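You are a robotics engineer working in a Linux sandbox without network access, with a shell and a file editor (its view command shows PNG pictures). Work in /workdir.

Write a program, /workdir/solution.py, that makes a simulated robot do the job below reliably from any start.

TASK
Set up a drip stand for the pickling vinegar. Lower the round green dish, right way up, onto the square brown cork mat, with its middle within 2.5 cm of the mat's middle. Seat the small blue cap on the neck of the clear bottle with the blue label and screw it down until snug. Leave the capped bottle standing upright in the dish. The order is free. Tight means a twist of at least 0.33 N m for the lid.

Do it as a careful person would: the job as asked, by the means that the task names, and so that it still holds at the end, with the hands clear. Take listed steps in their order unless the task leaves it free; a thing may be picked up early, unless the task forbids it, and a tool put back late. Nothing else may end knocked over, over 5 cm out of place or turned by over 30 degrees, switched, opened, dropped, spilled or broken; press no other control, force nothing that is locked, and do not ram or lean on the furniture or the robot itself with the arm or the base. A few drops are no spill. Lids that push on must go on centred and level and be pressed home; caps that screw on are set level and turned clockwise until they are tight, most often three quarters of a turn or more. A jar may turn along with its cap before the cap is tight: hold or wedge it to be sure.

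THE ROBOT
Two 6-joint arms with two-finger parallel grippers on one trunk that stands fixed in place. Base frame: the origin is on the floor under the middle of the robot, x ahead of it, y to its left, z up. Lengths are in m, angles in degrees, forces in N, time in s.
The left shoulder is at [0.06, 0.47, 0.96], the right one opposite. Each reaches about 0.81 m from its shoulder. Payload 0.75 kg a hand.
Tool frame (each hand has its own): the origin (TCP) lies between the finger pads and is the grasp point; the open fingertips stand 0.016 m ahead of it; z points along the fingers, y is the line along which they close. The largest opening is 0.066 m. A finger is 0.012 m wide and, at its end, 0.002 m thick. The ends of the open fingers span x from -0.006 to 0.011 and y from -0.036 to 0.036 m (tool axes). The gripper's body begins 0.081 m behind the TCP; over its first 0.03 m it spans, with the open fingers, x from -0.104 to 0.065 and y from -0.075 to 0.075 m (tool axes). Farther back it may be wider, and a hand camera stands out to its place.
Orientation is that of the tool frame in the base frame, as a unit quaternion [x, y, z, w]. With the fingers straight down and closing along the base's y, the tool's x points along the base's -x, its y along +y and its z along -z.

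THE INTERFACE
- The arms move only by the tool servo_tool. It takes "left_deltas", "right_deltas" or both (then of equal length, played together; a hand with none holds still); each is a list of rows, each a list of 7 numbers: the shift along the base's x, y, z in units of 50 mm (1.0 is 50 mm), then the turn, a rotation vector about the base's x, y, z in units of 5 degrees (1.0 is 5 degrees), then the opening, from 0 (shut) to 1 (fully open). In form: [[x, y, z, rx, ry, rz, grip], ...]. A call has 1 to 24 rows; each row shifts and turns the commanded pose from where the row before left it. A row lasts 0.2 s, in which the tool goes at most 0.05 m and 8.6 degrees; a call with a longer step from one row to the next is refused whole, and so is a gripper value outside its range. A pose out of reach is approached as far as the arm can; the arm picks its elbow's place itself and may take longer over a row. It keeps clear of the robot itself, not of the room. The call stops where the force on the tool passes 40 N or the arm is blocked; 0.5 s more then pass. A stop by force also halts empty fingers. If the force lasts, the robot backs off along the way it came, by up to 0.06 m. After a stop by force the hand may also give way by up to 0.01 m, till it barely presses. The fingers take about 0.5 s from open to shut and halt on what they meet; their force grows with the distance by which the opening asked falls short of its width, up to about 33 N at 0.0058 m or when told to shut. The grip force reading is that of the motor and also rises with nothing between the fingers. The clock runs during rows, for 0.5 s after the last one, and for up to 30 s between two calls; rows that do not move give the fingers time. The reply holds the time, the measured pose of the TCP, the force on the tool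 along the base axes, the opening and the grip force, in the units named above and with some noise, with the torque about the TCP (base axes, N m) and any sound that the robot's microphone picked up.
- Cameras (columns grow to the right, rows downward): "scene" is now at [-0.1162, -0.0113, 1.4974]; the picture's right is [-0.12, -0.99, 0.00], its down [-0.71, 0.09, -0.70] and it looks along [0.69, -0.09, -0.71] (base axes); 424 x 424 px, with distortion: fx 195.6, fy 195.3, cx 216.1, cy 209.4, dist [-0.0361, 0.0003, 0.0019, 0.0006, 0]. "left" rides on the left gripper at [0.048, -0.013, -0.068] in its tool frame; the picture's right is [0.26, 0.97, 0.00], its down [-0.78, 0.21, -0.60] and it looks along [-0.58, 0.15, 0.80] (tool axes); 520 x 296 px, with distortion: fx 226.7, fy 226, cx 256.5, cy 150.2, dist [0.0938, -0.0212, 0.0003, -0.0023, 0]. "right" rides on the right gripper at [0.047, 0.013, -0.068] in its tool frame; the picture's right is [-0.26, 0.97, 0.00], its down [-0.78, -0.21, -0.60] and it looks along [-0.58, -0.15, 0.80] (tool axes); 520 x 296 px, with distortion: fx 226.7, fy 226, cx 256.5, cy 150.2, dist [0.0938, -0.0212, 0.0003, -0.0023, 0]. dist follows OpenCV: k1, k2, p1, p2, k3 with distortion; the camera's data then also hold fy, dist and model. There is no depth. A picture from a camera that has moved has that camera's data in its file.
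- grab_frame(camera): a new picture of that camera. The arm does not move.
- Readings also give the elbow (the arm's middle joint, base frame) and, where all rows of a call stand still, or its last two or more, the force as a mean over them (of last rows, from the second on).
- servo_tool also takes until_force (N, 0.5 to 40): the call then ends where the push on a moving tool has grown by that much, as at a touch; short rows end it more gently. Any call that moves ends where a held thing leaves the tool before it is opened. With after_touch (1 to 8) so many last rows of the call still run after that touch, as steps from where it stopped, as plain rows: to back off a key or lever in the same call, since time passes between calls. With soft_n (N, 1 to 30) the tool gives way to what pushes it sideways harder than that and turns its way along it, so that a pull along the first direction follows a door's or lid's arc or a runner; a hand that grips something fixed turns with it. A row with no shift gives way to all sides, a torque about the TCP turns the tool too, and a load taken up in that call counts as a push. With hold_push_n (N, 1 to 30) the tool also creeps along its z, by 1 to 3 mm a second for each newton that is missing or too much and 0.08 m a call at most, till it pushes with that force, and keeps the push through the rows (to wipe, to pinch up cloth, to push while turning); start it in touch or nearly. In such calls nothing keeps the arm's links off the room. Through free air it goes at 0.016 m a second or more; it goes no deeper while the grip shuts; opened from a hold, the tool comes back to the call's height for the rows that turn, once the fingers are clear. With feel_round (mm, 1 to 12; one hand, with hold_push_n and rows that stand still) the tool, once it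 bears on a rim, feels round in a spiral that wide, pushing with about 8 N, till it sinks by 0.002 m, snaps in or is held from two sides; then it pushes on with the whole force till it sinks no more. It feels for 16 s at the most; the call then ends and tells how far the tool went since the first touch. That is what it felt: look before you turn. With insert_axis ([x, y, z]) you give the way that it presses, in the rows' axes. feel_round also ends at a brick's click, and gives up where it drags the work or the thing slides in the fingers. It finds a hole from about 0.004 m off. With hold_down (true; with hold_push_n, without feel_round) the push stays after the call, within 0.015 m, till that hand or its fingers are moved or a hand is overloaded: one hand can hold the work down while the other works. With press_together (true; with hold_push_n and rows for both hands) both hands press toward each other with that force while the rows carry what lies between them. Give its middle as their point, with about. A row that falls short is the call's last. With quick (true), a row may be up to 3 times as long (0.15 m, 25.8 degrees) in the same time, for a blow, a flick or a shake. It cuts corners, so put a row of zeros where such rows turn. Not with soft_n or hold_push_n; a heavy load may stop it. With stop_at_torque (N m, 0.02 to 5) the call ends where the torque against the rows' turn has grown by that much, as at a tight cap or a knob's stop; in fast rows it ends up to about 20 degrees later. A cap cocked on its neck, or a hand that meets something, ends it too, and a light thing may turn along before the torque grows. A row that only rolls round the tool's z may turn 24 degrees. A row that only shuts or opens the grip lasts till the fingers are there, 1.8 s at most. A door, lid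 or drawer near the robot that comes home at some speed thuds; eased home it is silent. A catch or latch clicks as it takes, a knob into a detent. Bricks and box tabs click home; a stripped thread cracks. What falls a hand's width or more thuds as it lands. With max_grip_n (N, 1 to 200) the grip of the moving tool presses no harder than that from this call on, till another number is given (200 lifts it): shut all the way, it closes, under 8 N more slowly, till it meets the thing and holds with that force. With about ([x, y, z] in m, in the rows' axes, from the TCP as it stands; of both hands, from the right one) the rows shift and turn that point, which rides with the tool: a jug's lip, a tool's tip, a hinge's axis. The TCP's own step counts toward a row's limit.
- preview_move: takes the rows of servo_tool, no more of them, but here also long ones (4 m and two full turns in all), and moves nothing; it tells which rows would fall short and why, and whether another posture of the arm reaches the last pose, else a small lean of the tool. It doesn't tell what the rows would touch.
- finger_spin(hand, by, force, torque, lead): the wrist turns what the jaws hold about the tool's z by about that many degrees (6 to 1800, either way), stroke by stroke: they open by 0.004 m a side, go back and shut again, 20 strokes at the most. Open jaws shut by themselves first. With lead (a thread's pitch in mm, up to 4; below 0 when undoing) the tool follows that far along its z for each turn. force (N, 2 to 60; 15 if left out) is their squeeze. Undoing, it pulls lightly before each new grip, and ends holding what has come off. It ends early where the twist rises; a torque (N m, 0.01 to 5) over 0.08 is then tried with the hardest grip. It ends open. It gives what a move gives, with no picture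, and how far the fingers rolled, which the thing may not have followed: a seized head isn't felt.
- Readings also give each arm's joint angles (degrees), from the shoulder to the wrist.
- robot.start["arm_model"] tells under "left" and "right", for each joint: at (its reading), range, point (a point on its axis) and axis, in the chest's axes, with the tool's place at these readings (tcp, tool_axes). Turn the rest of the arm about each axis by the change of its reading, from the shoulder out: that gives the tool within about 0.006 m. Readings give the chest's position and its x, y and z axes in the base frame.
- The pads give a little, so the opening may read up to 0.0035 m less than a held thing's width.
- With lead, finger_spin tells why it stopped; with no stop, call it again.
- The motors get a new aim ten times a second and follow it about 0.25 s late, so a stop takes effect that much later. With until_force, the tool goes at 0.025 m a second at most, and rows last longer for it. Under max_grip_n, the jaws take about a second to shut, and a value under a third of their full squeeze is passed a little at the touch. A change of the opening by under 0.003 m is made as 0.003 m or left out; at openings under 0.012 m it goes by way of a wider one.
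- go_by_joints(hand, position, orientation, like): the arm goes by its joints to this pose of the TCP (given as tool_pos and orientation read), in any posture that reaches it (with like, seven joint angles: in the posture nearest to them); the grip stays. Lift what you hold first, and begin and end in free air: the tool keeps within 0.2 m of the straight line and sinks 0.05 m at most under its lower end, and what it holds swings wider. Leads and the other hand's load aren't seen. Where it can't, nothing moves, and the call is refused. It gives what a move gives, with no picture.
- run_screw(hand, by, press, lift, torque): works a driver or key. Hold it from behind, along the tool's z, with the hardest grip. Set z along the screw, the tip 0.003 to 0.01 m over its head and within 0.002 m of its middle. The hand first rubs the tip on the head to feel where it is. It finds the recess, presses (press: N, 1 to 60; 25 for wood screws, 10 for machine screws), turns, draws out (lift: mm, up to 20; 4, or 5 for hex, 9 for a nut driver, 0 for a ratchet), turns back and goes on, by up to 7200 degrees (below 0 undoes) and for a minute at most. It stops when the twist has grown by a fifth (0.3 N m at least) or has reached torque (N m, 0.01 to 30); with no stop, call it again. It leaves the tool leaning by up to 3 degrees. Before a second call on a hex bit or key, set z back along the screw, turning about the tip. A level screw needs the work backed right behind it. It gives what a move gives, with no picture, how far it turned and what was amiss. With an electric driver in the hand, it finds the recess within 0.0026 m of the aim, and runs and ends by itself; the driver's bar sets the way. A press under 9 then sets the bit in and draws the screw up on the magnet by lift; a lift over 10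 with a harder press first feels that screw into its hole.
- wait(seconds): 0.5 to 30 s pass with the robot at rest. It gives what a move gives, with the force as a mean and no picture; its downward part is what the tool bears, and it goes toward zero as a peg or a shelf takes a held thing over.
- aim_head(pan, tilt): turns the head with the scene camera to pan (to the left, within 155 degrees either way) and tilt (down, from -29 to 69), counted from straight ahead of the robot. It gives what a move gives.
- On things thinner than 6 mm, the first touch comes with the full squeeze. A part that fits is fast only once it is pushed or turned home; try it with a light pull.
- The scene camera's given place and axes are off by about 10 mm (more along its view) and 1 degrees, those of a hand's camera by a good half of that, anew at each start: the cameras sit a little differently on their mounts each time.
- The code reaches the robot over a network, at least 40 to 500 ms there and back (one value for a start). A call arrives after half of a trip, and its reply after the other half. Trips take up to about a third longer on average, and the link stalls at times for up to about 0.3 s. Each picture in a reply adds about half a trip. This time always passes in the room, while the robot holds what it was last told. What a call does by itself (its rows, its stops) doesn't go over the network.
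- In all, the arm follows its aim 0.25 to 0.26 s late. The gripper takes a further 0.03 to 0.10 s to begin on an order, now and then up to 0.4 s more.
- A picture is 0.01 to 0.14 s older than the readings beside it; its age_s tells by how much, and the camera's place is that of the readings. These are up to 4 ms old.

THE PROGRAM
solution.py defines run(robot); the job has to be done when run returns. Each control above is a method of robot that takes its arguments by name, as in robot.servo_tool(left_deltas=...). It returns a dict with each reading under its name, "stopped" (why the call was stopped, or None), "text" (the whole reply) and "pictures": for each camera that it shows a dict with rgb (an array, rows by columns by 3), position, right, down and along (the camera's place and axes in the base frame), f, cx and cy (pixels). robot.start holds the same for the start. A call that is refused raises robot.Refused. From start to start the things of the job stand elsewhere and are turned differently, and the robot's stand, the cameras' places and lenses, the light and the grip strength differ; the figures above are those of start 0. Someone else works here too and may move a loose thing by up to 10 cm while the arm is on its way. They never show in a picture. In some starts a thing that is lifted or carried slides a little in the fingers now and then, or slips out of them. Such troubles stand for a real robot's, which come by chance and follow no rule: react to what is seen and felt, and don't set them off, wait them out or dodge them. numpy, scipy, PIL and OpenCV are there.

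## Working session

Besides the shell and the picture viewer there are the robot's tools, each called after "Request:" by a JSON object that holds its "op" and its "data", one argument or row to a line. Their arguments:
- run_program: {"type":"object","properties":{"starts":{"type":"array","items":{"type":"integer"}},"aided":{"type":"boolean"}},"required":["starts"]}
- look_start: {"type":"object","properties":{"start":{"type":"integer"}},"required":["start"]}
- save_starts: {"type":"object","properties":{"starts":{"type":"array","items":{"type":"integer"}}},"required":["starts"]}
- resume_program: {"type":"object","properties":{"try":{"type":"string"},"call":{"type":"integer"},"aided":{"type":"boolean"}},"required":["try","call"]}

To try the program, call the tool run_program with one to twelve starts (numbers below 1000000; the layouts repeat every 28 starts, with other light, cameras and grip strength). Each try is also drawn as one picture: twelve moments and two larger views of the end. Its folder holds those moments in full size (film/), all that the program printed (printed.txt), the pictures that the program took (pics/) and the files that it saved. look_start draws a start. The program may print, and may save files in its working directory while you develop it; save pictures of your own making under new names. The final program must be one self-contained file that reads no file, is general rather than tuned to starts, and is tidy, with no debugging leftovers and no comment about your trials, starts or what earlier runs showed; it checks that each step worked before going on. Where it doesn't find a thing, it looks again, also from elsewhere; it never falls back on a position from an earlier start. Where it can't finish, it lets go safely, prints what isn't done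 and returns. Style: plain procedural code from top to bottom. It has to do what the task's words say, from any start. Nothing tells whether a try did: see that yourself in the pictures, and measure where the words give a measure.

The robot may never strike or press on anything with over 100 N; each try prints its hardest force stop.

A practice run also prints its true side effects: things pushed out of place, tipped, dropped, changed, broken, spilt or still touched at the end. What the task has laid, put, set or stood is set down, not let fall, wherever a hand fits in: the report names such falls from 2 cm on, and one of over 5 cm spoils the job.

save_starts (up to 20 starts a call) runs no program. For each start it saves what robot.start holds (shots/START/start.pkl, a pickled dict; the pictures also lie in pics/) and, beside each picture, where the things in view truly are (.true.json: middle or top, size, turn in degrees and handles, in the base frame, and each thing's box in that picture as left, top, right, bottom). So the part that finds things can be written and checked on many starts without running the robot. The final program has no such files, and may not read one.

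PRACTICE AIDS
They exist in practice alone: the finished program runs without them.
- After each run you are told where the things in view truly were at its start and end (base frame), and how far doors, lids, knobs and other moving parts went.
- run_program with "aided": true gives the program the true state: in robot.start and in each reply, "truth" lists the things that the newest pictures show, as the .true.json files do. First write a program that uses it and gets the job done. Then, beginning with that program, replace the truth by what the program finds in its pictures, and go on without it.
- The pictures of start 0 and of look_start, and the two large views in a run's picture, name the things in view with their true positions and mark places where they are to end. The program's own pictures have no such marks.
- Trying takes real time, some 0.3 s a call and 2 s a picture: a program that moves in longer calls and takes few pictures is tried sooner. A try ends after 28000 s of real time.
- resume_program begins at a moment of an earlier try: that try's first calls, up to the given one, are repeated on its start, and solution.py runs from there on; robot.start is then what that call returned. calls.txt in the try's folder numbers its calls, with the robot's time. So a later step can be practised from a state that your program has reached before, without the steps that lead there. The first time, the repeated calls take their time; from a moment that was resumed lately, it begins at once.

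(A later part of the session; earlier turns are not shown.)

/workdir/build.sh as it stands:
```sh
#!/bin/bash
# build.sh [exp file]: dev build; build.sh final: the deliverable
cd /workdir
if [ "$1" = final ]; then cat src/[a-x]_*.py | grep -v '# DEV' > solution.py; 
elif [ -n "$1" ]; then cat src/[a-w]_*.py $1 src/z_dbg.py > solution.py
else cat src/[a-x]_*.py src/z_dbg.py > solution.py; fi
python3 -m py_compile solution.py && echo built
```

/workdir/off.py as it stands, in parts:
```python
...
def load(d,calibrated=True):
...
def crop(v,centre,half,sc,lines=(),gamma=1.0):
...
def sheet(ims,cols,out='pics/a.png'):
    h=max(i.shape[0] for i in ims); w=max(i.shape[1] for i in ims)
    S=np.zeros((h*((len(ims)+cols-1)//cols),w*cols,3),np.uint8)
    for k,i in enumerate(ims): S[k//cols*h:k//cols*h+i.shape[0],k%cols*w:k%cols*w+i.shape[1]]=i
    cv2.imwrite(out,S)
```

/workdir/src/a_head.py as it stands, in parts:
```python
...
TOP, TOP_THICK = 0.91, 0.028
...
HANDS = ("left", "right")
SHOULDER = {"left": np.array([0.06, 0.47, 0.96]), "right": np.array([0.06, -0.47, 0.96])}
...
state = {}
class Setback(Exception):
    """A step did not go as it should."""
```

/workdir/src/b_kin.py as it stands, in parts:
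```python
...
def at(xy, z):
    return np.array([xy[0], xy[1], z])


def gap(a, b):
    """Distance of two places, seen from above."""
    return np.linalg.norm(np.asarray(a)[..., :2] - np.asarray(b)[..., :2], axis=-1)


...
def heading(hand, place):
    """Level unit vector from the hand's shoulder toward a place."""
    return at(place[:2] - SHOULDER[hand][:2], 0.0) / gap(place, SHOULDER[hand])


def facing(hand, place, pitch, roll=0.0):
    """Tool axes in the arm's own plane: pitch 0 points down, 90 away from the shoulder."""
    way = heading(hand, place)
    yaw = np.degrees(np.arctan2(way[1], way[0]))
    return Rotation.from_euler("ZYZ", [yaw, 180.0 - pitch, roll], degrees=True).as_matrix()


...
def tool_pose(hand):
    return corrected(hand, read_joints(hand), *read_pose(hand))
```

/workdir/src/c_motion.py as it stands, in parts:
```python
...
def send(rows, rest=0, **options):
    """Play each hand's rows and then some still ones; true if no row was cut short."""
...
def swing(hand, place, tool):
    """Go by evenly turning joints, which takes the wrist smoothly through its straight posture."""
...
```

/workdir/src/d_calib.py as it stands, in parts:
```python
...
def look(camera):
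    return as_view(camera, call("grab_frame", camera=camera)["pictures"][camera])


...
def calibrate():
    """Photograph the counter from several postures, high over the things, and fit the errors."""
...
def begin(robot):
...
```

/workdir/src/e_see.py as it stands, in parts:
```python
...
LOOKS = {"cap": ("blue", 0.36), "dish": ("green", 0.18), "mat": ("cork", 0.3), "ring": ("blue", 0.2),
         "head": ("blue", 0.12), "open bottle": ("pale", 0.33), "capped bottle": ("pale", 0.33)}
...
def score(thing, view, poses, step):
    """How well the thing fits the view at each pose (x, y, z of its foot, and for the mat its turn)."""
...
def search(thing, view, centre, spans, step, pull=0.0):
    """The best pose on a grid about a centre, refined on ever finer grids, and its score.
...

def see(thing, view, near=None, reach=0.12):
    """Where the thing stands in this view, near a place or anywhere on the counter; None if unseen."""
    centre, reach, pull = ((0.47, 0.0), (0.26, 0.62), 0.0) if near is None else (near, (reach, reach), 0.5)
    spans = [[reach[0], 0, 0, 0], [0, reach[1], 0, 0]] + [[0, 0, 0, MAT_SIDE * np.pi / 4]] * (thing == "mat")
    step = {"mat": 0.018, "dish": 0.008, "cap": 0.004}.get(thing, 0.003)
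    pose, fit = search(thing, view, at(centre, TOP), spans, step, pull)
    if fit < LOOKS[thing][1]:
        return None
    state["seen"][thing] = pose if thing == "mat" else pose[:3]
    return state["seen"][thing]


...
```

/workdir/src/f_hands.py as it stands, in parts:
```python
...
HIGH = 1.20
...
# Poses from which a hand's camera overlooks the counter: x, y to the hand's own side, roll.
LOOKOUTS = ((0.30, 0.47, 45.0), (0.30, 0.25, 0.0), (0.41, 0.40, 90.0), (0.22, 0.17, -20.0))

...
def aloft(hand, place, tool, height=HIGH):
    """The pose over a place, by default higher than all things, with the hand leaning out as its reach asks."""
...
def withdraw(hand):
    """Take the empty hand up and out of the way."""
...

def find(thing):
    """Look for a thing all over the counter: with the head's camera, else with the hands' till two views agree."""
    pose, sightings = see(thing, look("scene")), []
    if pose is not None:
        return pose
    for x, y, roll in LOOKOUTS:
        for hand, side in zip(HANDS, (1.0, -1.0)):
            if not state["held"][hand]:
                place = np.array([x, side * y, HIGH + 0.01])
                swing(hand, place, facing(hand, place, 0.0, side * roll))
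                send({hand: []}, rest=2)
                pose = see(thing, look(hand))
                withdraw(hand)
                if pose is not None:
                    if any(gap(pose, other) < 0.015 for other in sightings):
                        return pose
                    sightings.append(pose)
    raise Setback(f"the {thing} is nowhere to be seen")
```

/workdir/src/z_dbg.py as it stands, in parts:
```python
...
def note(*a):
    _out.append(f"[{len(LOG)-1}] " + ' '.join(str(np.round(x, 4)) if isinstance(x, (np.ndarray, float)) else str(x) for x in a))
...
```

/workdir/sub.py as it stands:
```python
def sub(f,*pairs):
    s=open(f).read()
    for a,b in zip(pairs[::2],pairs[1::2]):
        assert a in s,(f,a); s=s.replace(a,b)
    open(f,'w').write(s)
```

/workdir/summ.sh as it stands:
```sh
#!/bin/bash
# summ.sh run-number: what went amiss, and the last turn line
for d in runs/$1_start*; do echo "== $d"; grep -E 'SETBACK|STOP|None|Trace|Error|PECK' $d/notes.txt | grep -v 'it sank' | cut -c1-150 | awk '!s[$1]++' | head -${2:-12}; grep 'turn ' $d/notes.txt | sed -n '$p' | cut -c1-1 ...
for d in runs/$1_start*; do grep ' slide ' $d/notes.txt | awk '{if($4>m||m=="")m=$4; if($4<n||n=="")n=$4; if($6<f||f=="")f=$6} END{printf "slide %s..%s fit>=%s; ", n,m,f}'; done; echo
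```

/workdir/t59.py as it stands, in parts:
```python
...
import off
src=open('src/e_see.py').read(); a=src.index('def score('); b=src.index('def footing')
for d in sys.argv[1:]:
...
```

```bash
cd /workdir && ./summ.sh 029 8 2>&1 | cut -c1-170; grep -n "see capped\|see dish\|see mat" runs/029_start109/notes.txt | head -30 | cut -c1-120; cat t22.py; cat off.py
```

```text
== runs/029_start108
[184] PECK r 0.384 off [0. 0.] at [-0.3  0. ] sank 12.2 [12.6, -16.9, 16.3]
[212]    STOP  left hand out of reach, approached as far as the arm can: row 1 (row 1: the arm can't take that pose from this posture; short by 0.0 m 
[242] !! SETBACK in carry_dish the dish slipped out of the right hand
[243]    STOP stopped in row 1 (right hand): the held thing left the tool; the commanded pose is now the measured one stopped in row 1 (right hand): t
[296]    STOP  left hand out of reach, approached as far as the arm can: row 20 (row 20: the arm can't take that pose from this posture; short by 0.00
[344] see capped bottle scene None fit 0.31
[363] see capped bottle left None fit 0.31
[211] turn 284.0 tw 0.64 rise 0.48 z 1.1479 0.0298 0.0473
== runs/029_start109
[152] PECK r 0.383 off [0. 0.] at [-0.4 -0.4] sank 10.5 [12.5, -15.0, 16.9]
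[297] see capped bottle scene None fit 0.31
[304] see capped bottle right None fit 0.25
[312] see capped bottle right None fit 0.29
[316] see capped bottle left None fit 0.27
[320] see capped bottle right None fit 0.23
[324] see capped bottle left None fit 0.32
[329] !! SETBACK in stand_bottle the capped bottle is nowhere to be seen
[184] turn 274.0 tw 0.68 rise 0.50 z 1.1502 0.03 0.047
== runs/029_start110
[183] PECK r 0.381 off [0. 0.] at [-0.2  0.2] sank 10.6 [12.8, -11.1, 13.2]
[212] turn 278.0 tw 0.60 rise 0.50 z 1.1519 0.0306 0.0484
== runs/029_start111
[146] PECK r 0.378 off [0. 0.] at [-0.8 -0.2] sank 11.7 [2.4, -2.4, 3.2]
[179] turn 292.0 tw 0.59 rise 0.50 z 1.1490 0.0298 0.0416
== runs/029_start112
[89] !! SETBACK in carry_bottle the bottle has slid in the left hand
[134] !! SETBACK in carry_bottle the bottle has slid in the left hand
[152] see open bottle scene None fit 0.32
[261] PECK r 0.408 off [0. 0.] at [-1.1 -0.4] sank 12.3 [17.1, -12.4, 17.5]
[285] turn 266.0 tw 0.63 rise 0.50 z 1.1498 0.0298 0.0461
== runs/029_start113
[145] PECK r 0.382 off [0. 0.] at [-0.8 -1.3] sank 10.6 [12.0, -16.9, 17.2]
[171] turn 262.0 tw 0.56 rise 0.49 z 1.1514 0.0306 0.0485
slide 0.0..1.1 fit>=0.48; slide 0.0..0.2 fit>=0.44; slide 0.0..1.1 fit>=0.46; slide 0.0..2.2 fit>=0.34; slide 0.0..31.1 fit>=0.32; slide 0.0..0.2 fit>=0.48; 
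3:[28] see mat scene [ 0.358  -0.0213  0.91  ] fit 0.68
4:[29] see dish scene [ 0.3266 -0.3191  0.91  ] fit 0.48
66:[196] see mat scene [ 0.358  -0.0213  0.91  ] fit 0.68
67:[197] see dish scene [ 0.3278 -0.3197  0.91  ] fit 0.48
68:[198] see capped bottle scene [0.2933 0.166  0.91  ] fit 0.72
70:[204] see dish right [ 0.3266 -0.3093  0.91  ] fit 0.22
73:[214] see mat scene [ 0.358  -0.0213  0.91  ] fit 0.66
76:[236] see mat scene [ 0.3593 -0.0218  0.91  ] fit 0.55
77:[237] see dish scene [ 0.3633 -0.0273  0.916 ] fit 0.60
79:[238] see mat scene [ 0.3591 -0.0218  0.91  ] fit 0.56
80:[239] see dish scene [ 0.363  -0.0273  0.916 ] fit 0.60
81:[240] see capped bottle scene [0.2933 0.166  0.91  ] fit 0.71
83:[242] see capped bottle scene [0.2933 0.1663 0.91  ] fit 0.72
84:[244] see capped bottle scene [0.2933 0.1663 0.91  ] fit 0.72
89:[255] see dish scene [ 0.3633 -0.0273  0.916 ] fit 0.59
102:[295] see mat scene [ 0.3591 -0.0216  0.91  ] fit 0.55
103:[296] see dish scene [ 0.361 -0.027  0.916] fit 0.55
104:[297] see capped bottle scene None fit 0.31
105:[300] see capped bottle left [0.5853 0.5093 0.91  ] fit 0.36
106:[304] see capped bottle right None fit 0.25
107:[308] see capped bottle left [0.584 0.3   0.91 ] fit 0.36
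108:[312] see capped bottle right None fit 0.29
109:[316] see capped bottle left None fit 0.27
110:[320] see capped bottle right None fit 0.23
111:[324] see capped bottle left None fit 0.32
112:[328] see capped bottle right [ 0.374 -0.025  0.92 ] fit 0.70
116:[334] see mat scene [ 0.3591 -0.0216  0.91  ] fit 0.56
117:[335] see dish scene [ 0.3601 -0.0267  0.916 ] fit 0.54
118:[336] see capped bottle scene None fit 0.31
119:[339] see capped bottle left [0.5923 0.512  0.91  ] fit 0.43
from off import *
L,V=load(sys.argv[1]); ims=[]
for v in V:
    if v['call'] in map(int,sys.argv[2:]):
        im=v['rgb'][:,:,::-1].copy()
        if v['camera']!='scene': im=im[::-1,::-1].copy()
        cv2.putText(im,f"{v['call']} {v['camera']}",(3,14),0,0.5,(0,255,255),1); ims.append(im)
sheet(ims,3)
import sys,time,pickle,glob,os
for f in sorted(glob.glob('src/[a-w]_*.py')): exec(compile(open(f).read(),f,'exec'))
np.set_printoptions(precision=4,suppress=True,linewidth=160)
_search=search
def search(*a,**k):
    r=_search(*a,**k); state['fit']=r[1]; return r
def note(*a): print(*a)
class Rb: pass
def load(d,calibrated=True):
    L=pickle.load(open(d+'/log.pkl','rb')); rb=Rb(); rb.start=L[0][2]; begin(rb); views=[]
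    if calibrated and os.path.exists(d+'/state.pkl'):
        s=pickle.load(open(d+'/state.pkl','rb')); state['offsets']=s['offsets']; state['mounts']=s['mounts']
    for k,(n,kw,r) in enumerate(L):
        if 'left_tool_pos' in r: state['reply']=r
        for c,p in r['pictures'].items():
            v=as_view(c,p); v['call']=k; v['truth']=r.get('truth'); v['reply']=state['reply']; views.append(v)
    if calibrated and 'balance' in s: state['balance']=s['balance']
    else:
        W=[v for v in views if v['call']<27]
        for v in W: v['grain']=grain_from_above(v)
        balance_colours(W)
    return L,views
NAME={'cap':'lid','dish':'nut dish','mat':'cork trivet','open bottle':'condiment bottle','capped bottle':'condiment bottle','head':'condiment bottle','ring':'condiment bottle'}
def tr(v,name):
    for o in v['truth'] or []:
        if o['name']==name and 'centre' in o and not (name=='lid' and max(o['size'])>0.05): return o
def circ(c,r,n=48):
    a=np.linspace(0,2*np.pi,n); return np.array(c)+r*np.c_[np.cos(a),np.sin(a),0*a]
def crop(v,centre,half,sc,lines=(),gamma=1.0):
    c=project(v,np.array(centre,float)); M=np.array([[sc,0,(half-c[0])*sc],[0,sc,(half-c[1])*sc]])
    im=cv2.warpAffine(v['rgb'][:,:,::-1],M,(int(2*half*sc),)*2,flags=cv2.INTER_CUBIC)
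    im=(255*(im/255.)**gamma).astype(np.uint8)
    for P,col in lines:
        px=project(v,P)@M[:,:2].T+M[:,2]
        if abs(px).max()<1e4: cv2.polylines(im,[np.round(px*16).astype(np.int32)],False,col,1,cv2.LINE_AA,4)
    if v['camera']!='scene': im=im[::-1,::-1].copy()
    cv2.putText(im,f"{v.get('call','')} {v['camera']}",(3,14),0,0.5,(0,255,255),1)
    return im
def sheet(ims,cols,out='pics/a.png'):
    h=max(i.shape[0] for i in ims); w=max(i.shape[1] for i in ims)
    S=np.zeros((h*((len(ims)+cols-1)//cols),w*cols,3),np.uint8)
    for k,i in enumerate(ims): S[k//cols*h:k//cols*h+i.shape[0],k%cols*w:k%cols*w+i.shape[1]]=i
    cv2.imwrite(out,S)
```

View /workdir/runs/029_start109/film.png

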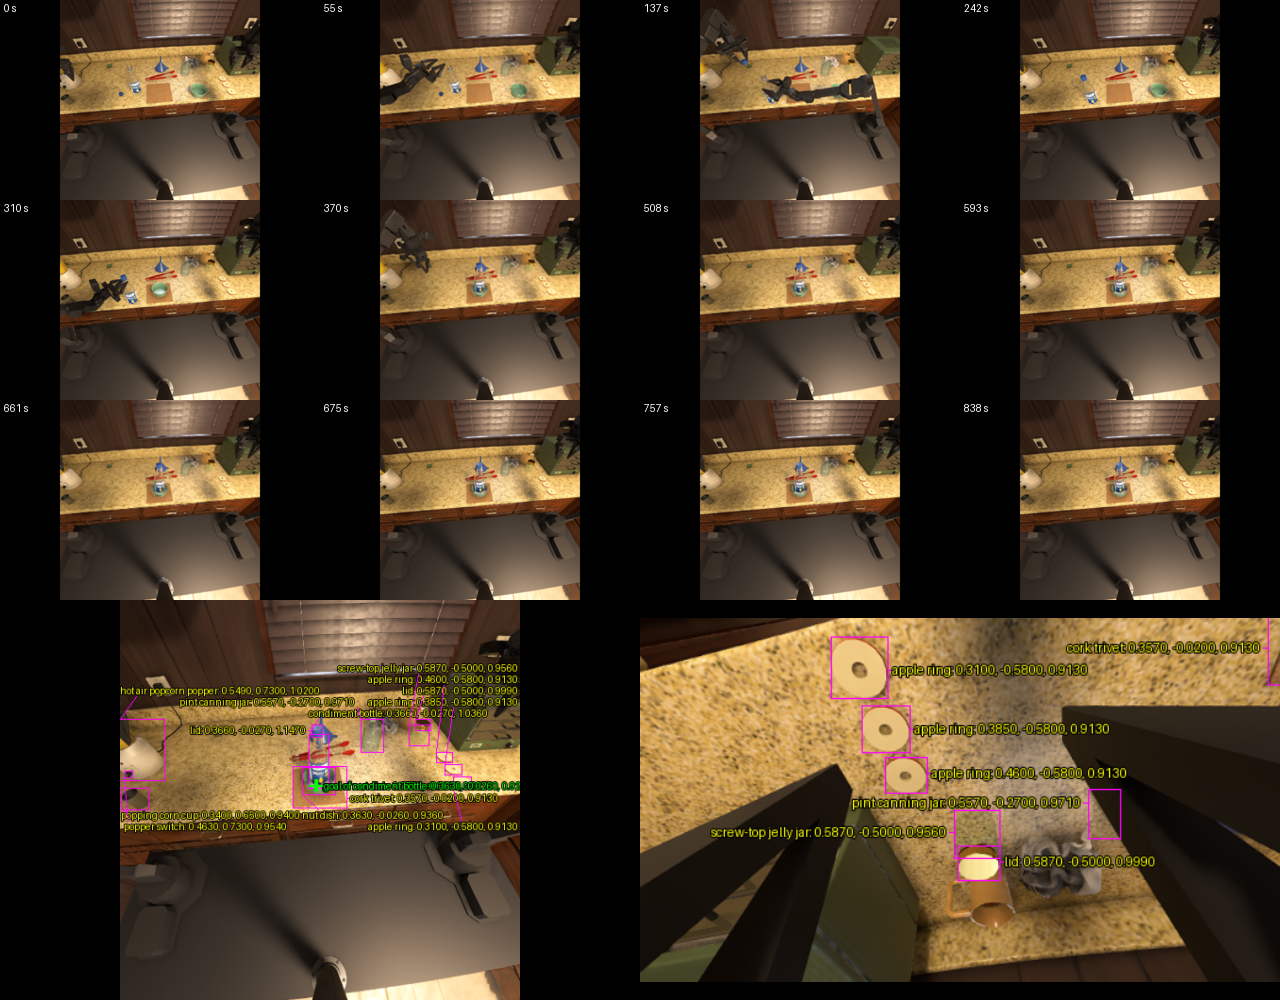

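```bash
cd /workdir && cat > t63.py <<'E'
from off import *
ims=[]
for d,calls,c in (('runs/029_start109',[297],(0.366,-0.027,1.04)),('runs/029_start108',[344],(0.348,0.003,1.04)),('runs/029_start112',[152],(0.45,0.2,1.04))):
    L,V=load(d)
    for v in V:
        if v['call'] in calls: ims.append(crop(v,c,50,4))
sheet(ims,3,'pics/b.png')
E
python3 t63.py; python3 t22.py runs/029_start109 300 304 308 312 316 320 324 328; grep -n "see " runs/029_start108/notes.txt | tail -14 | cut -c1-100; sed -n '/^\[13[0-9]\]/,/^\[19[0-9]\]/p' runs/029_start112/notes.txt | head -30 | cut -c1-110
```

```text
113:[302] see head left [0.294  0.1633 0.91  ] fit 0.30
114:[306] see head left [0.2943 0.164  0.91  ] fit 0.50
117:[308] see dish scene [0.3476 0.0018 0.916 ] fit 0.51
129:[342] see mat scene [0.3476 0.0051 0.91  ] fit 0.56
130:[343] see dish scene [0.3444 0.0018 0.916 ] fit 0.50
131:[344] see capped bottle scene None fit 0.31
132:[347] see capped bottle left [0.378  0.1043 0.91  ] fit 0.37
133:[351] see capped bottle right [ 0.3767 -0.1027  0.91  ] fit 0.46
134:[355] see capped bottle left [ 0.3853 -0.0813  0.916 ] fit 0.41
135:[359] see capped bottle right [0.3793 0.0757 0.916 ] fit 0.46
136:[363] see capped bottle left None fit 0.31
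137:[367] see capped bottle right [ 0.6043 -0.166   0.91  ] fit 0.37
138:[371] see capped bottle left [0.3433 0.0003 0.92  ] fit 0.54
139:[375] see capped bottle right [0.351  0.0053 0.92  ] fit 0.58
[130]    slide ring 0.0 fit 0.47 rise 0
[132]    slide ring 0.0 fit 0.41 rise 0
[134]    slide ring 31.1 fit 0.35 rise 30
[134] !! SETBACK in carry_bottle the bottle has slid in the left hand
[134] !! SETBACK in put_cap_on the bottle has slid in the left hand
[134] > let_go
[134] > set_down left
[145] > put_cap_on
[147] see mat scene [ 0.4307 -0.002   0.91  ] fit 0.57
[148] see dish scene [ 0.4813 -0.3218  0.91  ] fit 0.56
[149] see open bottle scene [0.477  0.1713 0.91  ] fit 0.35
[150] see cap scene [0.4611 0.3627 0.91  ] fit 0.61
[150] PLAN edge 0.342 W [0.384 0.228 0.91 ] 0.4044 0.7695
[150] > take_bottle left open bottle
[152] see open bottle scene None fit 0.32
[155] see open bottle scene [0.4767 0.171  0.91  ] fit 0.34
[159] see ring left [0.476 0.167 0.91 ] fit 0.36
[167] see ring left [0.476  0.1667 0.91  ] fit 0.50
[167] > grasp left ring
[168]    width 0.0257 32.8
[168] > carry_bottle
[169]    slide ring 0.0 fit 0.42 rise 0
[171]    slide ring 0.0 fit 0.45 rise 1
[173]    slide ring 0.0 fit 0.44 rise 14
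[175]    slide ring 0.0 fit 0.49 rise 25
[177]    slide ring 0.0 fit 0.53 rise 19
[179]    slide ring 0.0 fit 0.54 rise 22
[181]    slide ring 0.0 fit 0.56 rise 20
[182] > set_down left
[194] see open bottle scene [0.389 0.227 0.91 ] fit 0.62
```

View /workdir/pics/b.png

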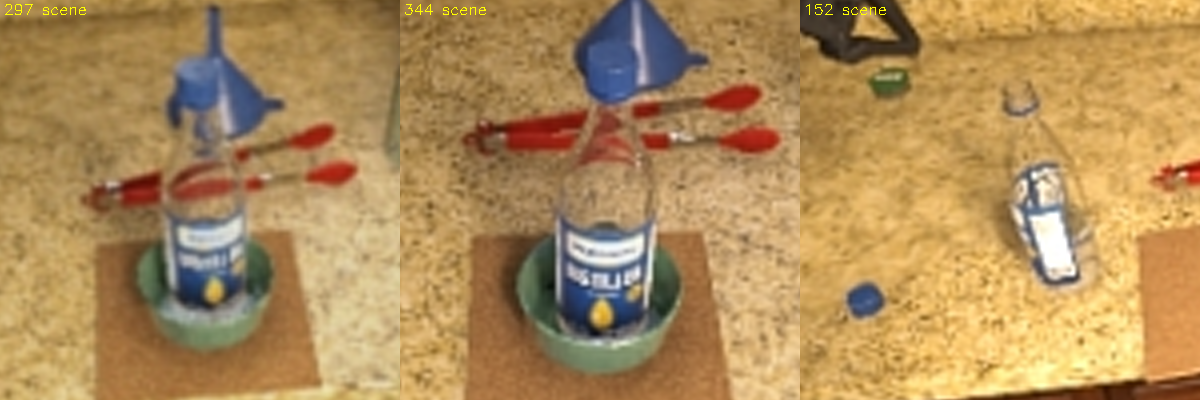

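View /workdir/pics/a.png

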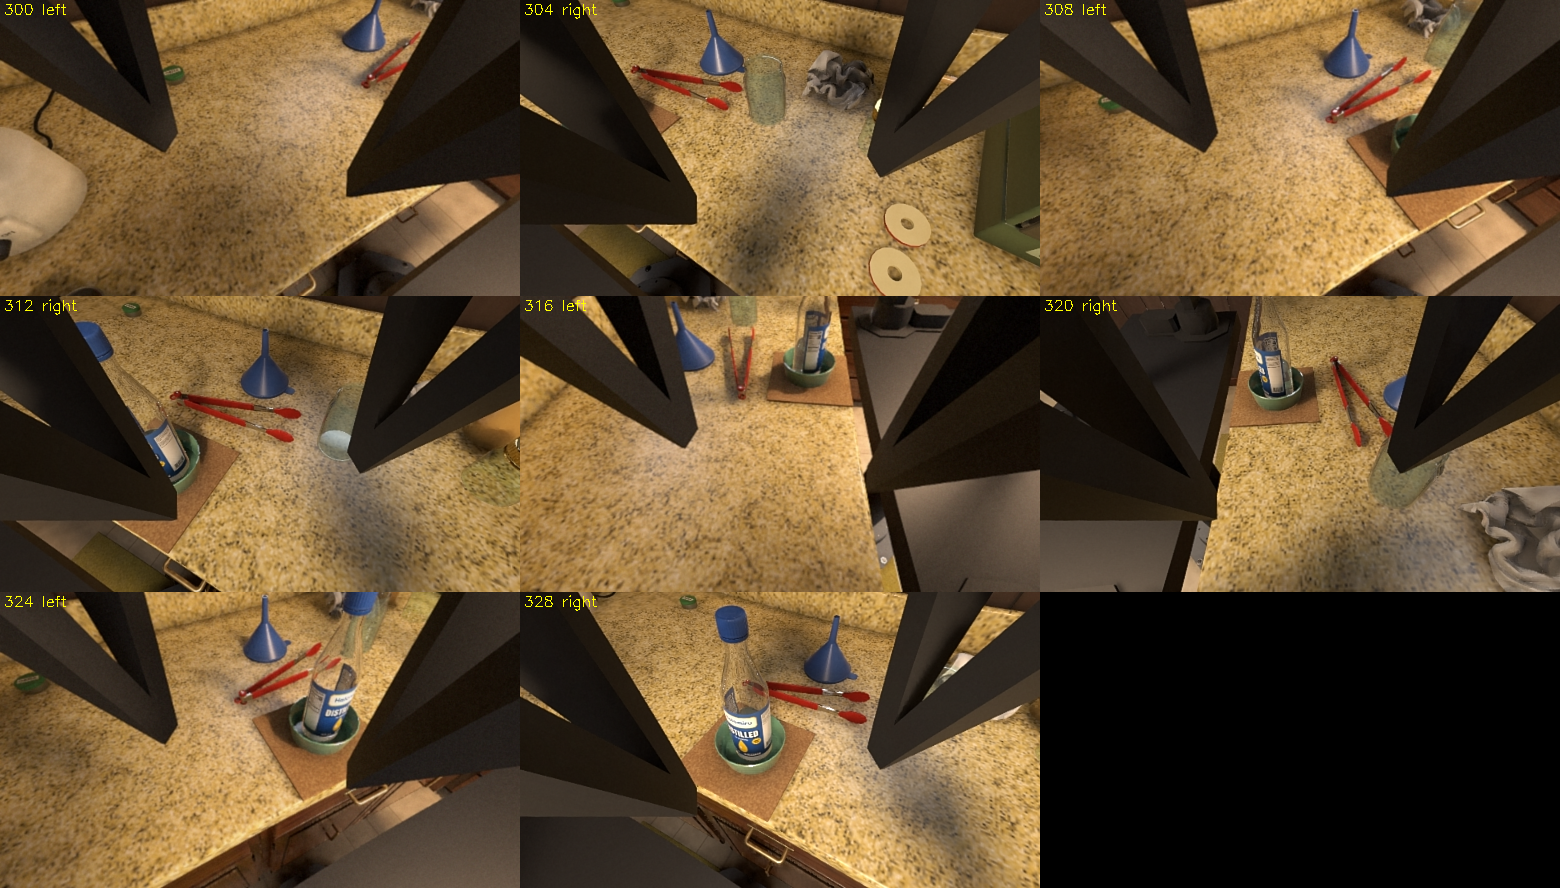

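```bash
cd /workdir && python3 - <<'E'
from sub import sub
sub('src/e_see.py', '''def see(thing, view, near=None, reach=0.12):
    """Where the thing stands in this view, near a place or anywhere on the counter; None if unseen."""
    centre, reach, pull''', '''def guess(thing, view, near=None, reach=0.12):
    """The standing pose that fits this view best, near a place or anywhere on the counter, and its score."""
    centre, reach, pull''',
'''    pose, fit = search(thing, view, at(centre, TOP), spans, step, pull)
    if fit''', '''    return search(thing, view, at(centre, TOP), spans, step, pull)


def see(thing, view, near=None, reach=0.12):
    """Where the thing plainly stands in this view; None if it is not seen."""
    pose, fit = guess(thing, view, near, reach)
    if fit''')
s=open('src/f_hands.py').read()
i=s.index('def find(thing):')
s=s[:i]+'''def look_from(hand, place, roll):
    """A picture by a hand's camera from over a place; the hand is cleared away again."""
    swing(hand, *aloft(hand, place, facing(hand, place, 0.0, roll if hand == "left" else -roll), HIGH + 0.01))
    send({hand: []}, rest=2)
    view = look(hand)
    withdraw(hand)
    return view


def confirm(thing, place, hands):
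    """Aim the hands' cameras at a place; returns where the thing stands if it is there, else None."""
    for hand in sorted(hands, key=lambda hand: abs(gap(place, SHOULDER[hand]) - 0.55)):
        reach = np.clip(gap(place, SHOULDER[hand]) - 0.23, 0.2, 0.5)
        pose = see(thing, look_from(hand, SHOULDER[hand] + heading(hand, place) * reach, 12.0), place, 0.03)
        if pose is not None:
            return pose
    return None


def find(thing):
    """Look for a thing all over the counter: with the head's camera and, if that is unsure, with the hands'."""
    view, hands = look("scene"), [hand for hand in HANDS if not state["held"][hand]]
    pose = see(thing, view)
    if pose is None:
        pose = confirm(thing, guess(thing, view)[0], hands)
    for x, y, roll in LOOKOUTS:
        for hand in hands:
            if pose is None:
                place, fit = guess(thing, look_from(hand, np.array([x, y if hand == "left" else -y]), roll))
                pose = confirm(thing, place, hands) if fit > LOOKS[thing][1] else None
    if pose is None:
        raise Setback(f"the {thing} is nowhere to be seen")
    return pose


'''
s=s.replace("LOOKOUTS = ((0.30, 0.47, 45.0), (0.30, 0.25, 0.0), (0.41, 0.40, 90.0), (0.22, 0.17, -20.0))","LOOKOUTS = ((0.22, 0.17, -20.0), (0.30, 0.25, 0.0), (0.30, 0.47, 45.0), (0.41, 0.40, 90.0))")
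open('src/f_hands.py','w').write(s)
E
cat > exp6.py <<'E'
def run(robot):
    begin(robot); calibrate()
    for thing in ("mat", "dish", "open bottle", "cap"):
        p = guess(thing, look("scene"))[0]; find(thing)
        for hand in HANDS:
            r = confirm(thing, p, [hand]); note('CONF', thing, hand, 'dist %.2f' % gap(p, SHOULDER[hand]))
E
./build.sh exp6.py; cat mkresume.py | cut -c1-200
```

```text
built
import sys,pickle,base64
s=pickle.load(open(sys.argv[1]+'/state.pkl','rb')); k=int(sys.argv[2])
L=pickle.load(open(sys.argv[1]+'/log.pkl','rb'))
s={a:b for a,b in s.items() if a not in ('reply','data','views')}
for n,kw,r in L[:k+1]:
    for h in ('left','right'):
        if h+'_deltas' in kw and n=='servo_tool': s['grip'][h]=kw[h+'_deltas'][-1][6]
s['lead']={h:v*0 for h,v in s['lead'].items()}
print("import base64,pickle\ndef resume(robot):\n    state.update(pickle.loads(base64.b64decode(%r))); state.update(robot=robot, reply=robot.start)\n    if 'left_tool_pos' not in robot.start: call('wa
print('''def show(name):
    o = truth(name)
    if o: note(name, o['centre'], 'tilt', o['tilt'], 'yaw', o['yaw'], o['foot_top_z']); return np.array(o['centre'])
def tell(r, hand='left'):
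    p, R = tool_pose(hand); note(round(r['t'], 1), p, 'lean', np.round(np.degrees(R[:2, 2]), 1), 'q6', r[hand + '_joint angles'][6], r[hand + '_ft_force'], r[hand + '_moment'], r[hand + '_gripper_widt
''')
```

Request:
{"op": "run_program", "data": {
  "starts": [112,108],
  "aided": true
}}

```text
start 112: the program ran to its end; ended at 113 s after 66 calls; force stops 0; side effects: none; picture: runs/030_start112/film.png
truly, at the start (base frame, m): nut dish middle [0.483, -0.318, 0.93], turned -47.0 degrees; cork trivet middle [0.432, 0.001, 0.913], turned 5.0 degrees; condiment bottle middle [0.477, 0.176, 1.026], turned -175.0 degrees; nut dish top [0.483, -0.318, 0.914], turned -47.0 degrees; apple ring middle [0.41, -0.58, 0.913], turned -90.0 degrees; popping corn cup middle [0.44, 0.65, 0.94], turned -90.0 degrees; apple ring middle [0.485, -0.58, 0.913], turned -90.0 degrees; lid middle [0.47, 0.27, 0.919], turned -90.0 degrees; apple ring middle [0.56, -0.58, 0.913], turned -90.0 degrees; lid middle [0.675, -0.5, 0.999], turned -90.0 degrees; screw-top jelly jar middle [0.675, -0.5, 0.956], turned -90.0 degrees; pint canning jar middle [0.645, -0.27, 0.971], turned -90.0 degrees
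truly, at the end (base frame, m): nut dish middle [0.483, -0.318, 0.93], turned -47.0 degrees; cork trivet middle [0.432, 0.001, 0.913], turned 5.0 degrees; condiment bottle middle [0.477, 0.176, 1.026], turned -175.0 degrees; nut dish top [0.483, -0.318, 0.914], turned -47.0 degrees; apple ring middle [0.41, -0.58, 0.913], turned -90.0 degrees; popping corn cup middle [0.44, 0.65, 0.94], turned -90.0 degrees; apple ring middle [0.485, -0.58, 0.913], turned -90.0 degrees; lid middle [0.47, 0.27, 0.919], turned -90.0 degrees; apple ring middle [0.56, -0.58, 0.913], turned -90.0 degrees; lid middle [0.675, -0.5, 0.999], turned -90.0 degrees
truly, parts that move: jar cabinet right drawer slides from 0 (shut) to 368 (open) mm: 0 at the start, 0 to 0 on the way, 0 at the end; window cabinet right drawer slides from 0 (shut) to 368 (open) mm: 0 at the start, 0 to 0 on the way, 0 at the end; popper hood turns from 0 (shut) to 100 (open) degrees: -0 at the start, -0 to -0 on the way, -0 at the end; popper switch turns from 0 (shut) to 60 (open) degrees: 0 at the start, 0 to 0 on the way, 0 at the end

start 108: the program ran to its end; ended at 118 s after 66 calls; force stops 0; side effects: none; picture: runs/030_start108/film.png
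truly, at the start (base frame, m): nut dish middle [0.441, -0.243, 0.93], turned -93.0 degrees; cork trivet middle [0.35, 0.009, 0.913], turned 5.0 degrees; condiment bottle middle [0.448, 0.268, 1.026], turned -55.0 degrees; nut dish top [0.441, -0.243, 0.914], turned -93.0 degrees; apple ring middle [0.31, -0.58, 0.913], turned -90.0 degrees; apple ring middle [0.385, -0.58, 0.913], turned -90.0 degrees; popping corn cup middle [0.34, 0.65, 0.94], turned -90.0 degrees; apple ring middle [0.46, -0.58, 0.913], turned -90.0 degrees; lid middle [0.37, 0.27, 0.919], turned -90.0 degrees; lid middle [0.63, -0.456, 0.999], turned -90.0 degrees; popper switch middle [0.463, 0.73, 0.954], turned to 0.0 degrees (shut 0.0, open 60.0); popper hood middle [0.548, 0.769, 1.169], turned to -0.0 degrees (shut 0.0, open 100.0); screw-top jelly jar middle [0.63, -0.456, 0.956], turned -90.0 degrees; hot air popcorn popper middle [0.549, 0.73, 1.02], turned -90.0 degrees; pint canning jar middle [0.6, -0.226, 0.971], turned -90.0 degrees; jar cabinet right drawer middle [0.462, 0.424, 0.755], slid to 0.0 (shut 0.0, open 0.368)
truly, at the end (base frame, m): nut dish middle [0.441, -0.243, 0.93], turned -93.0 degrees; cork trivet middle [0.35, 0.009, 0.913], turned 5.0 degrees; condiment bottle middle [0.448, 0.268, 1.026], turned -55.0 degrees; nut dish top [0.441, -0.243, 0.914], turned -93.0 degrees; apple ring middle [0.31, -0.58, 0.913], turned -90.0 degrees; popping corn cup middle [0.34, 0.65, 0.94], turned -90.0 degrees; apple ring middle [0.385, -0.58, 0.913], turned -90.0 degrees; lid middle [0.37, 0.27, 0.919], turned -90.0 degrees; apple ring middle [0.46, -0.58, 0.913], turned -90.0 degrees; popper hood middle [0.548, 0.769, 1.169], turned to -0.0 degrees (shut 0.0, open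 100.0); lid middle [0.63, -0.456, 0.999], turned -90.0 degrees; popper switch middle [0.463, 0.73, 0.954], turned to 0.0 degrees (shut 0.0, open 60.0); screw-top jelly jar middle [0.63, -0.456, 0.956], turned -90.0 degrees; hot air popcorn popper middle [0.549, 0.73, 1.02], turned -90.0 degrees
truly, parts that move: popper switch turns from 0 (shut) to 60 (open) degrees: 0 at the start, 0 to 0 on the way, 0 at the end; popper hood turns from 0 (shut) to 100 (open) degrees: -0 at the start, -0 to -0 on the way, -0 at the end; jar cabinet right drawer slides from 0 (shut) to 368 (open) mm: 0 at the start, 0 to 0 on the way, 0 at the end; window cabinet right drawer slides from 0 (shut) to 368 (open) mm: 0 at the start, 0 to 0 on the way, 0 at the end; blind slat turns from 0 (shut) to 72 (open) degrees: 0 at the start, 0 to 0 on the way, 0 at the end; blind slat turns from 0 (shut) to 72 (open) degrees: 0 at the start, 0 to 0 on the way, 0 at the end; blind slat turns from 0 (shut) to 72 (open) degrees: 0 at the start, 0 to 0 on the way, 0 at the end; blind slat turns from 0 (shut) to 72 (open) degrees: 0 at the start, 0 to 0 on the way, 0 at the end
```

```bash
cd /workdir && for s in 112 108; do grep -E "see|CONF|STOP|SETB|Err" runs/030_start$s/notes.txt | cut -c1-110; done; python3 t22.py runs/030_start112 $(grep -E "see .* (left|right)" runs/030_start112/notes.txt | sed 's/\[\([0-9]*\)\].*/\1/' | awk '{print $1-1; print $1-2}')
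```

```text
[28] see mat scene [ 0.4307 -0.0027  0.91  ] fit 0.56 err [-1.3 -3.7] tilt 0 foot 0.91
[32] see mat left [ 0.43 -0.    0.91] fit 0.44 err [-2. -1.] tilt 0 foot 0.91
[32] CONF mat left dist 0.60
[36] see mat right [ 0.4307 -0.0031  0.91  ] fit 0.68 err [-1.3 -4.1] tilt 0 foot 0.91
[36] CONF mat right dist 0.60
[38] see dish scene [ 0.481  -0.3215  0.91  ] fit 0.56 err [-2.  -3.5] tilt 0 foot 0.91
[42] see dish left [ 0.4792 -0.3156  0.91  ] fit 0.49 err [-3.8  2.4] tilt 0 foot 0.91
[42] CONF dish left dist 0.90
[46] see dish right [ 0.4821 -0.3209  0.91  ] fit 0.41 err [-0.9 -2.9] tilt 0 foot 0.91
[46] CONF dish right dist 0.45
[48] see open bottle scene [0.4803 0.174  0.91  ] fit 0.46 err [ 3.3 -2. ] tilt 0 foot 0.91
[52] see open bottle left [0.4763 0.171  0.91  ] fit 0.41 err [-0.7 -5. ] tilt 0 foot 0.91
[52] CONF open bottle left dist 0.51
[56] see open bottle right [0.4767 0.17   0.91  ] fit 0.59 err [-0.3 -6. ] tilt 0 foot 0.91
[56] CONF open bottle right dist 0.77
[58] see cap scene [0.4749 0.2671 0.91  ] fit 0.56 err [ 4.9 -2.9] tilt 0 foot 0.91
[62] see cap left [0.4744 0.2662 0.91  ] fit 0.61 err [ 4.4 -3.8] tilt 0 foot 0.91
[62] CONF cap left dist 0.46
[66] see cap right [0.4736 0.2667 0.91  ] fit 0.65 err [ 3.6 -3.3] tilt 0 foot 0.91
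[66] CONF cap right dist 0.85
[28] see mat scene [0.3464 0.0049 0.91  ] fit 0.68 err [-3.6 -4.1] tilt 0 foot 0.91
[32] see mat left [0.3444 0.0087 0.91  ] fit 0.52 err [-5.6 -0.3] tilt 0 foot 0.91
[32] CONF mat left dist 0.55
[36] see mat right [0.348 0.004 0.91 ] fit 0.63 err [-2. -5.] tilt 0 foot 0.91
[36] CONF mat right dist 0.55
[38] see dish scene [ 0.4359 -0.2492  0.91  ] fit 0.45 err [-5.1 -6.2] tilt 0 foot 0.91
[42] see dish left [ 0.4333 -0.2418  0.91  ] fit 0.42 err [-7.7  1.2] tilt 0 foot 0.91
[42] CONF dish left dist 0.81
[46] see dish right [ 0.4404 -0.248   0.91  ] fit 0.37 err [-0.6 -5. ] tilt 0 foot 0.91
[46] CONF dish right dist 0.43
[48] see open bottle scene [0.449  0.2637 0.91  ] fit 0.75 err [ 1.  -4.3] tilt 0 foot 0.91
[52] see open bottle left [0.4467 0.2623 0.91  ] fit 0.55 err [-1.3 -5.7] tilt 0 foot 0.91
[52] CONF open bottle left dist 0.44
[56] see open bottle right [0.447  0.2653 0.91  ] fit 0.55 err [-1.  -2.7] tilt 0 foot 0.91
[56] CONF open bottle right dist 0.83
[58] see cap scene [0.3704 0.2667 0.91  ] fit 0.57 err [ 0.4 -3.3] tilt 0 foot 0.91
[62] see cap left [0.37   0.2667 0.91  ] fit 0.68 err [ 0.  -3.3] tilt 0 foot 0.91
[62] CONF cap left dist 0.37
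[66] see cap right [0.3709 0.2689 0.91  ] fit 0.73 err [ 0.9 -1.1] tilt 0 foot 0.91
[66] CONF cap right dist 0.80
```

View /workdir/pics/a.png

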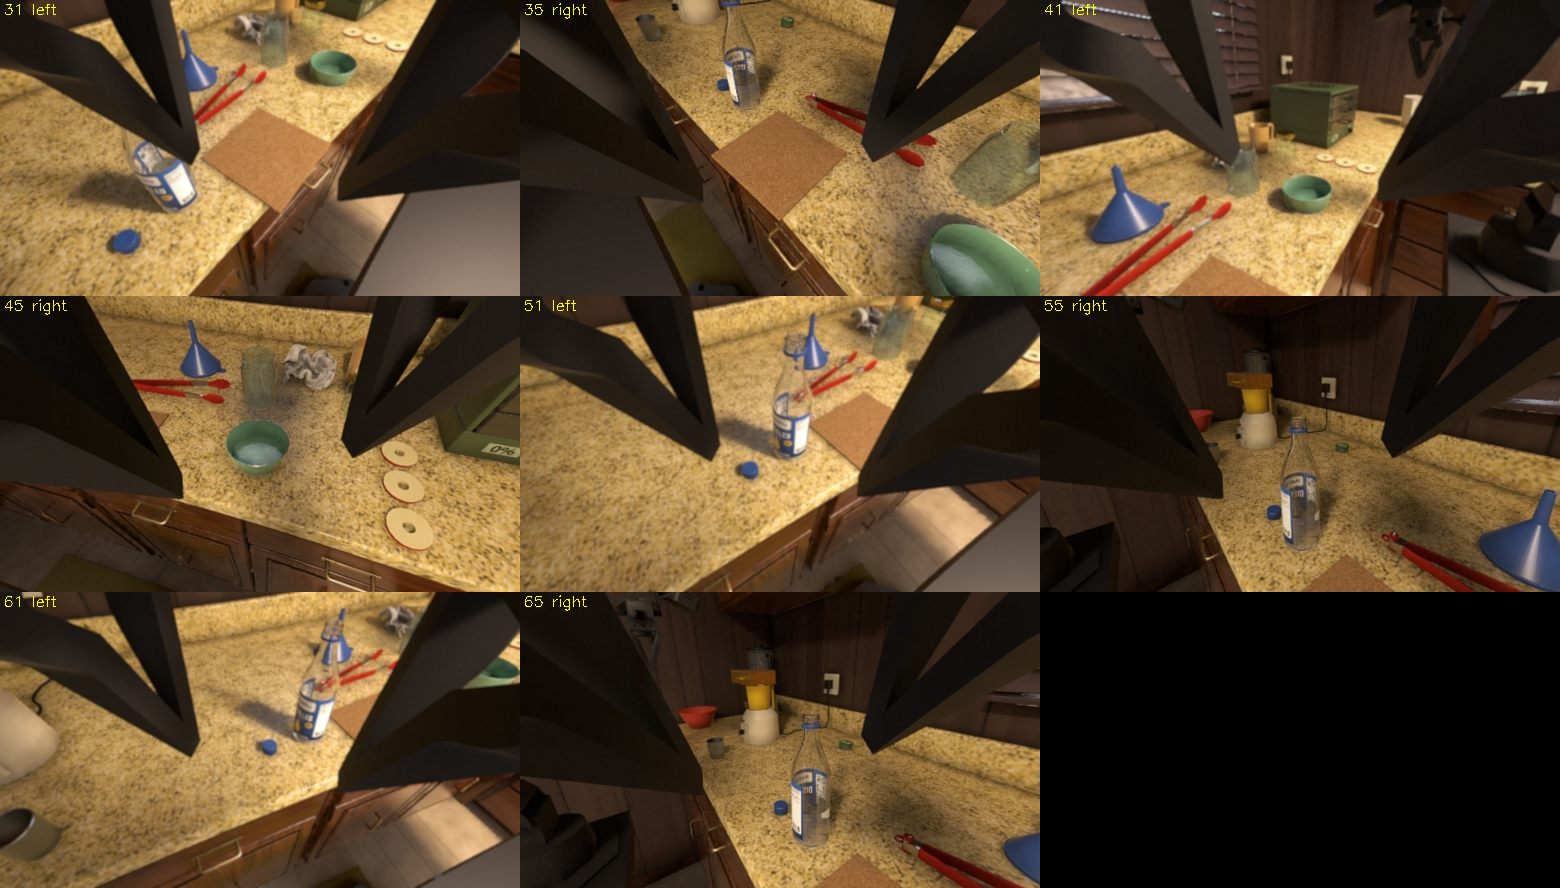

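```bash
cd /workdir && cat > t64.py <<'E'
from off import *
L,V=load(sys.argv[1]); h=sys.argv[2]
for k in range(int(sys.argv[3]),int(sys.argv[4])):
    n,kw,r=L[k]
    if 'left_tool_pos' in r:
        state['reply']=r; print(k,n,len(kw.get(h+'_deltas',[])),'t %.1f'%r['t'],tool_pose(h)[0],r[h+'_gripper_width'],r[h+'_grasp_force'],r[h+'_ft_force'],(r['stopped'] or '')[:50], [l for l in r['text'].split('\n') if 'sound' in l or 'thud' in l])
E
python3 t64.py runs/029_start108 right 236 248; sed -n '/^\[23[0-9]\]/,/^\[29[0-9]\]/p' runs/029_start108/notes.txt | cut -c1-110 | head -24; python3 t64.py runs/029_start112 left 84 100; cat t56.py
```

```text
236 servo_tool 2 t 313.5 [ 0.3891 -0.2747  0.9623] 0.0319 0.1 [1.5, -1.1, 7.1]  []
237 servo_tool 2 t 314.5 [ 0.3894 -0.2744  0.9417] 0.0319 0.0 [0.4, -0.5, 7.2]  []
238 servo_tool 1 t 315.4 [ 0.3892 -0.2742  0.9408] 0.0319 0.0 [0.1, -0.3, 0.3]  []
239 servo_tool 3 t 316.8 [ 0.3892 -0.2738  0.9409] 0.0025 33.1 [-0.3, -0.6, 0.9]  []
241 servo_tool 2 t 318.3 [ 0.3874 -0.2747  0.9569] 0.0024 33.3 [3.6, 0.5, -11.0]  []
242 servo_tool 1 t 319.2 [ 0.3895 -0.2724  0.9689] 0.0 25.7 [1.6, 2.3, -8.8]  []
243 servo_tool 0 t 320.1 [ 0.3896 -0.2724  0.9693] 0.0 25.3 [2.8, 0.1, 0.5] stopped in row 1 (right hand): the held thing left []
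244 servo_tool 0 t 320.9 [ 0.3896 -0.2724  0.9693] 0.0 25.8 [1.4, 0.5, 1.2]  []
245 servo_tool 3 t 322.4 [ 0.3895 -0.2724  0.9692] 0.0199 0.0 [1.6, 0.3, 0.4]  []
246 servo_tool 3 t 323.6 [ 0.3885 -0.2732  0.9894] 0.0199 0.0 [2.3, 1.0, -8.6]  []
247 servo_tool 4 t 325.3 [ 0.3905 -0.2712  1.0947] 0.0199 0.0 [-8.9, -6.7, -8.4]  []
[231] see dish right [ 0.4377 -0.2462  0.91  ] fit 0.27
[238] > grasp right dish
[239]    width 0.0025 33.1
[240] see mat scene [0.3464 0.0051 0.91  ] fit 0.68
[240] > carry_dish
[242] !! SETBACK in carry_dish the dish slipped out of the right hand
[242] > let_go
[243]    STOP stopped in row 1 (right hand): the held thing left the tool; the commanded pose is now the measu
[251] see mat scene [0.3469 0.0051 0.91  ] fit 0.68
[252] see dish scene [ 0.4401 -0.2465  0.91  ] fit 0.45
[253] see capped bottle scene [0.2913 0.161  0.91  ] fit 0.73
[253] > take_dish
[259] see dish right [ 0.4413 -0.2424  0.91  ] fit 0.27
[266] > grasp right dish
[267]    width 0.0024 33.0
[268] see mat scene [0.3469 0.0051 0.91  ] fit 0.68
[268] > carry_dish
[278] > set_down right
[289] see mat scene [0.3476 0.0051 0.91  ] fit 0.56
[290] see dish scene [0.3476 0.0012 0.916 ] fit 0.52
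84 servo_tool 3 t 110.1 [0.4756 0.1752 1.1101] 0.0259 33.1 [-3.8, 2.4, 0.1]  []
86 servo_tool 2 t 111.3 [0.4782 0.1732 1.1121] 0.0259 33.4 [0.9, 0.3, -19.0]  []
88 servo_tool 2 t 112.5 [0.4749 0.1764 1.1407] 0.0247 32.8 [-0.4, 1.3, -5.4]  []
90 servo_tool 1 t 113.5 [0.4742 0.1754 1.141 ] 0.0247 33.2 [1.2, -2.2, 4.3]  []
91 servo_tool 1 t 114.3 [0.4747 0.176  1.141 ] 0.0247 32.9 [1.3, 0.2, 2.4]  []
92 servo_tool 1 t 115.1 [0.4751 0.1766 1.141 ] 0.0247 32.6 [0.9, -0.4, 4.9]  []
93 servo_tool 1 t 115.9 [0.4745 0.1758 1.1409] 0.0247 32.4 [5.2, -5.8, 0.9]  []
94 servo_tool 3 t 117.3 [0.4748 0.1772 1.1408] 0.0499 0.1 [4.5, -2.5, 1.4]  []
95 servo_tool 3 t 118.6 [0.4623 0.1859 1.1751] 0.0499 0.1 [0.3, -0.1, -10.2]  []
96 servo_tool 3 t 119.8 [0.4461 0.1967 1.2193] 0.0499 0.0 [0.2, 0.1, -10.3]  []
97 servo_tool 1 t 120.6 [0.443  0.2014 1.2301] 0.0499 0.1 [1.4, 0.7, -9.6]  []
98 servo_tool 24 t 126.0 [0.399  0.2305 1.264 ] 0.0499 0.1 [-8.9, 8.4, -15.7]  []
99 servo_tool 1 t 126.8 [0.3918 0.2356 1.2667] 0.0499 0.0 [-10.3, 6.3, -15.5]  []
from off import *
import glob
for d in sorted(glob.glob('runs/0*')):
    try: L=pickle.load(open(d+'/log.pkl','rb'))
    except Exception: continue
    g={'left':1,'right':1}; prev={}
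    for k,(n,kw,r) in enumerate(L):
        for h in g:
            was=g[h]
            if n=='servo_tool' and h+'_deltas' in kw: g[h]=kw[h+'_deltas'][-1][6]
            if h+'_gripper_width' not in r: continue
            w,f=r[h+'_gripper_width'],r[h+'_grasp_force']
            if was==0 and g[h]==0 and h in prev and (f<15 or abs(w-prev[h][0])>.0009) and w<.034:
                print(d[5:],k,h,'t %.1f->%.1f'%(prev[h][2],r['t']),'w %.1f->%.1f'%(prev[h][0]*1e3,w*1e3),'F',f,'z %.3f->%.3f'%(prev[h][1],r[h+'_tool_pos'][2]), [l for l in r['text'].split('\n') if 'sound' in l or 'left the' in l][:1], (r['stopped'] or '')[:60])
            prev[h]=(w,r[h+'_tool_pos'][2],r['t'])
```

```bash
cd /workdir && ./build.sh
```

```text
built
```

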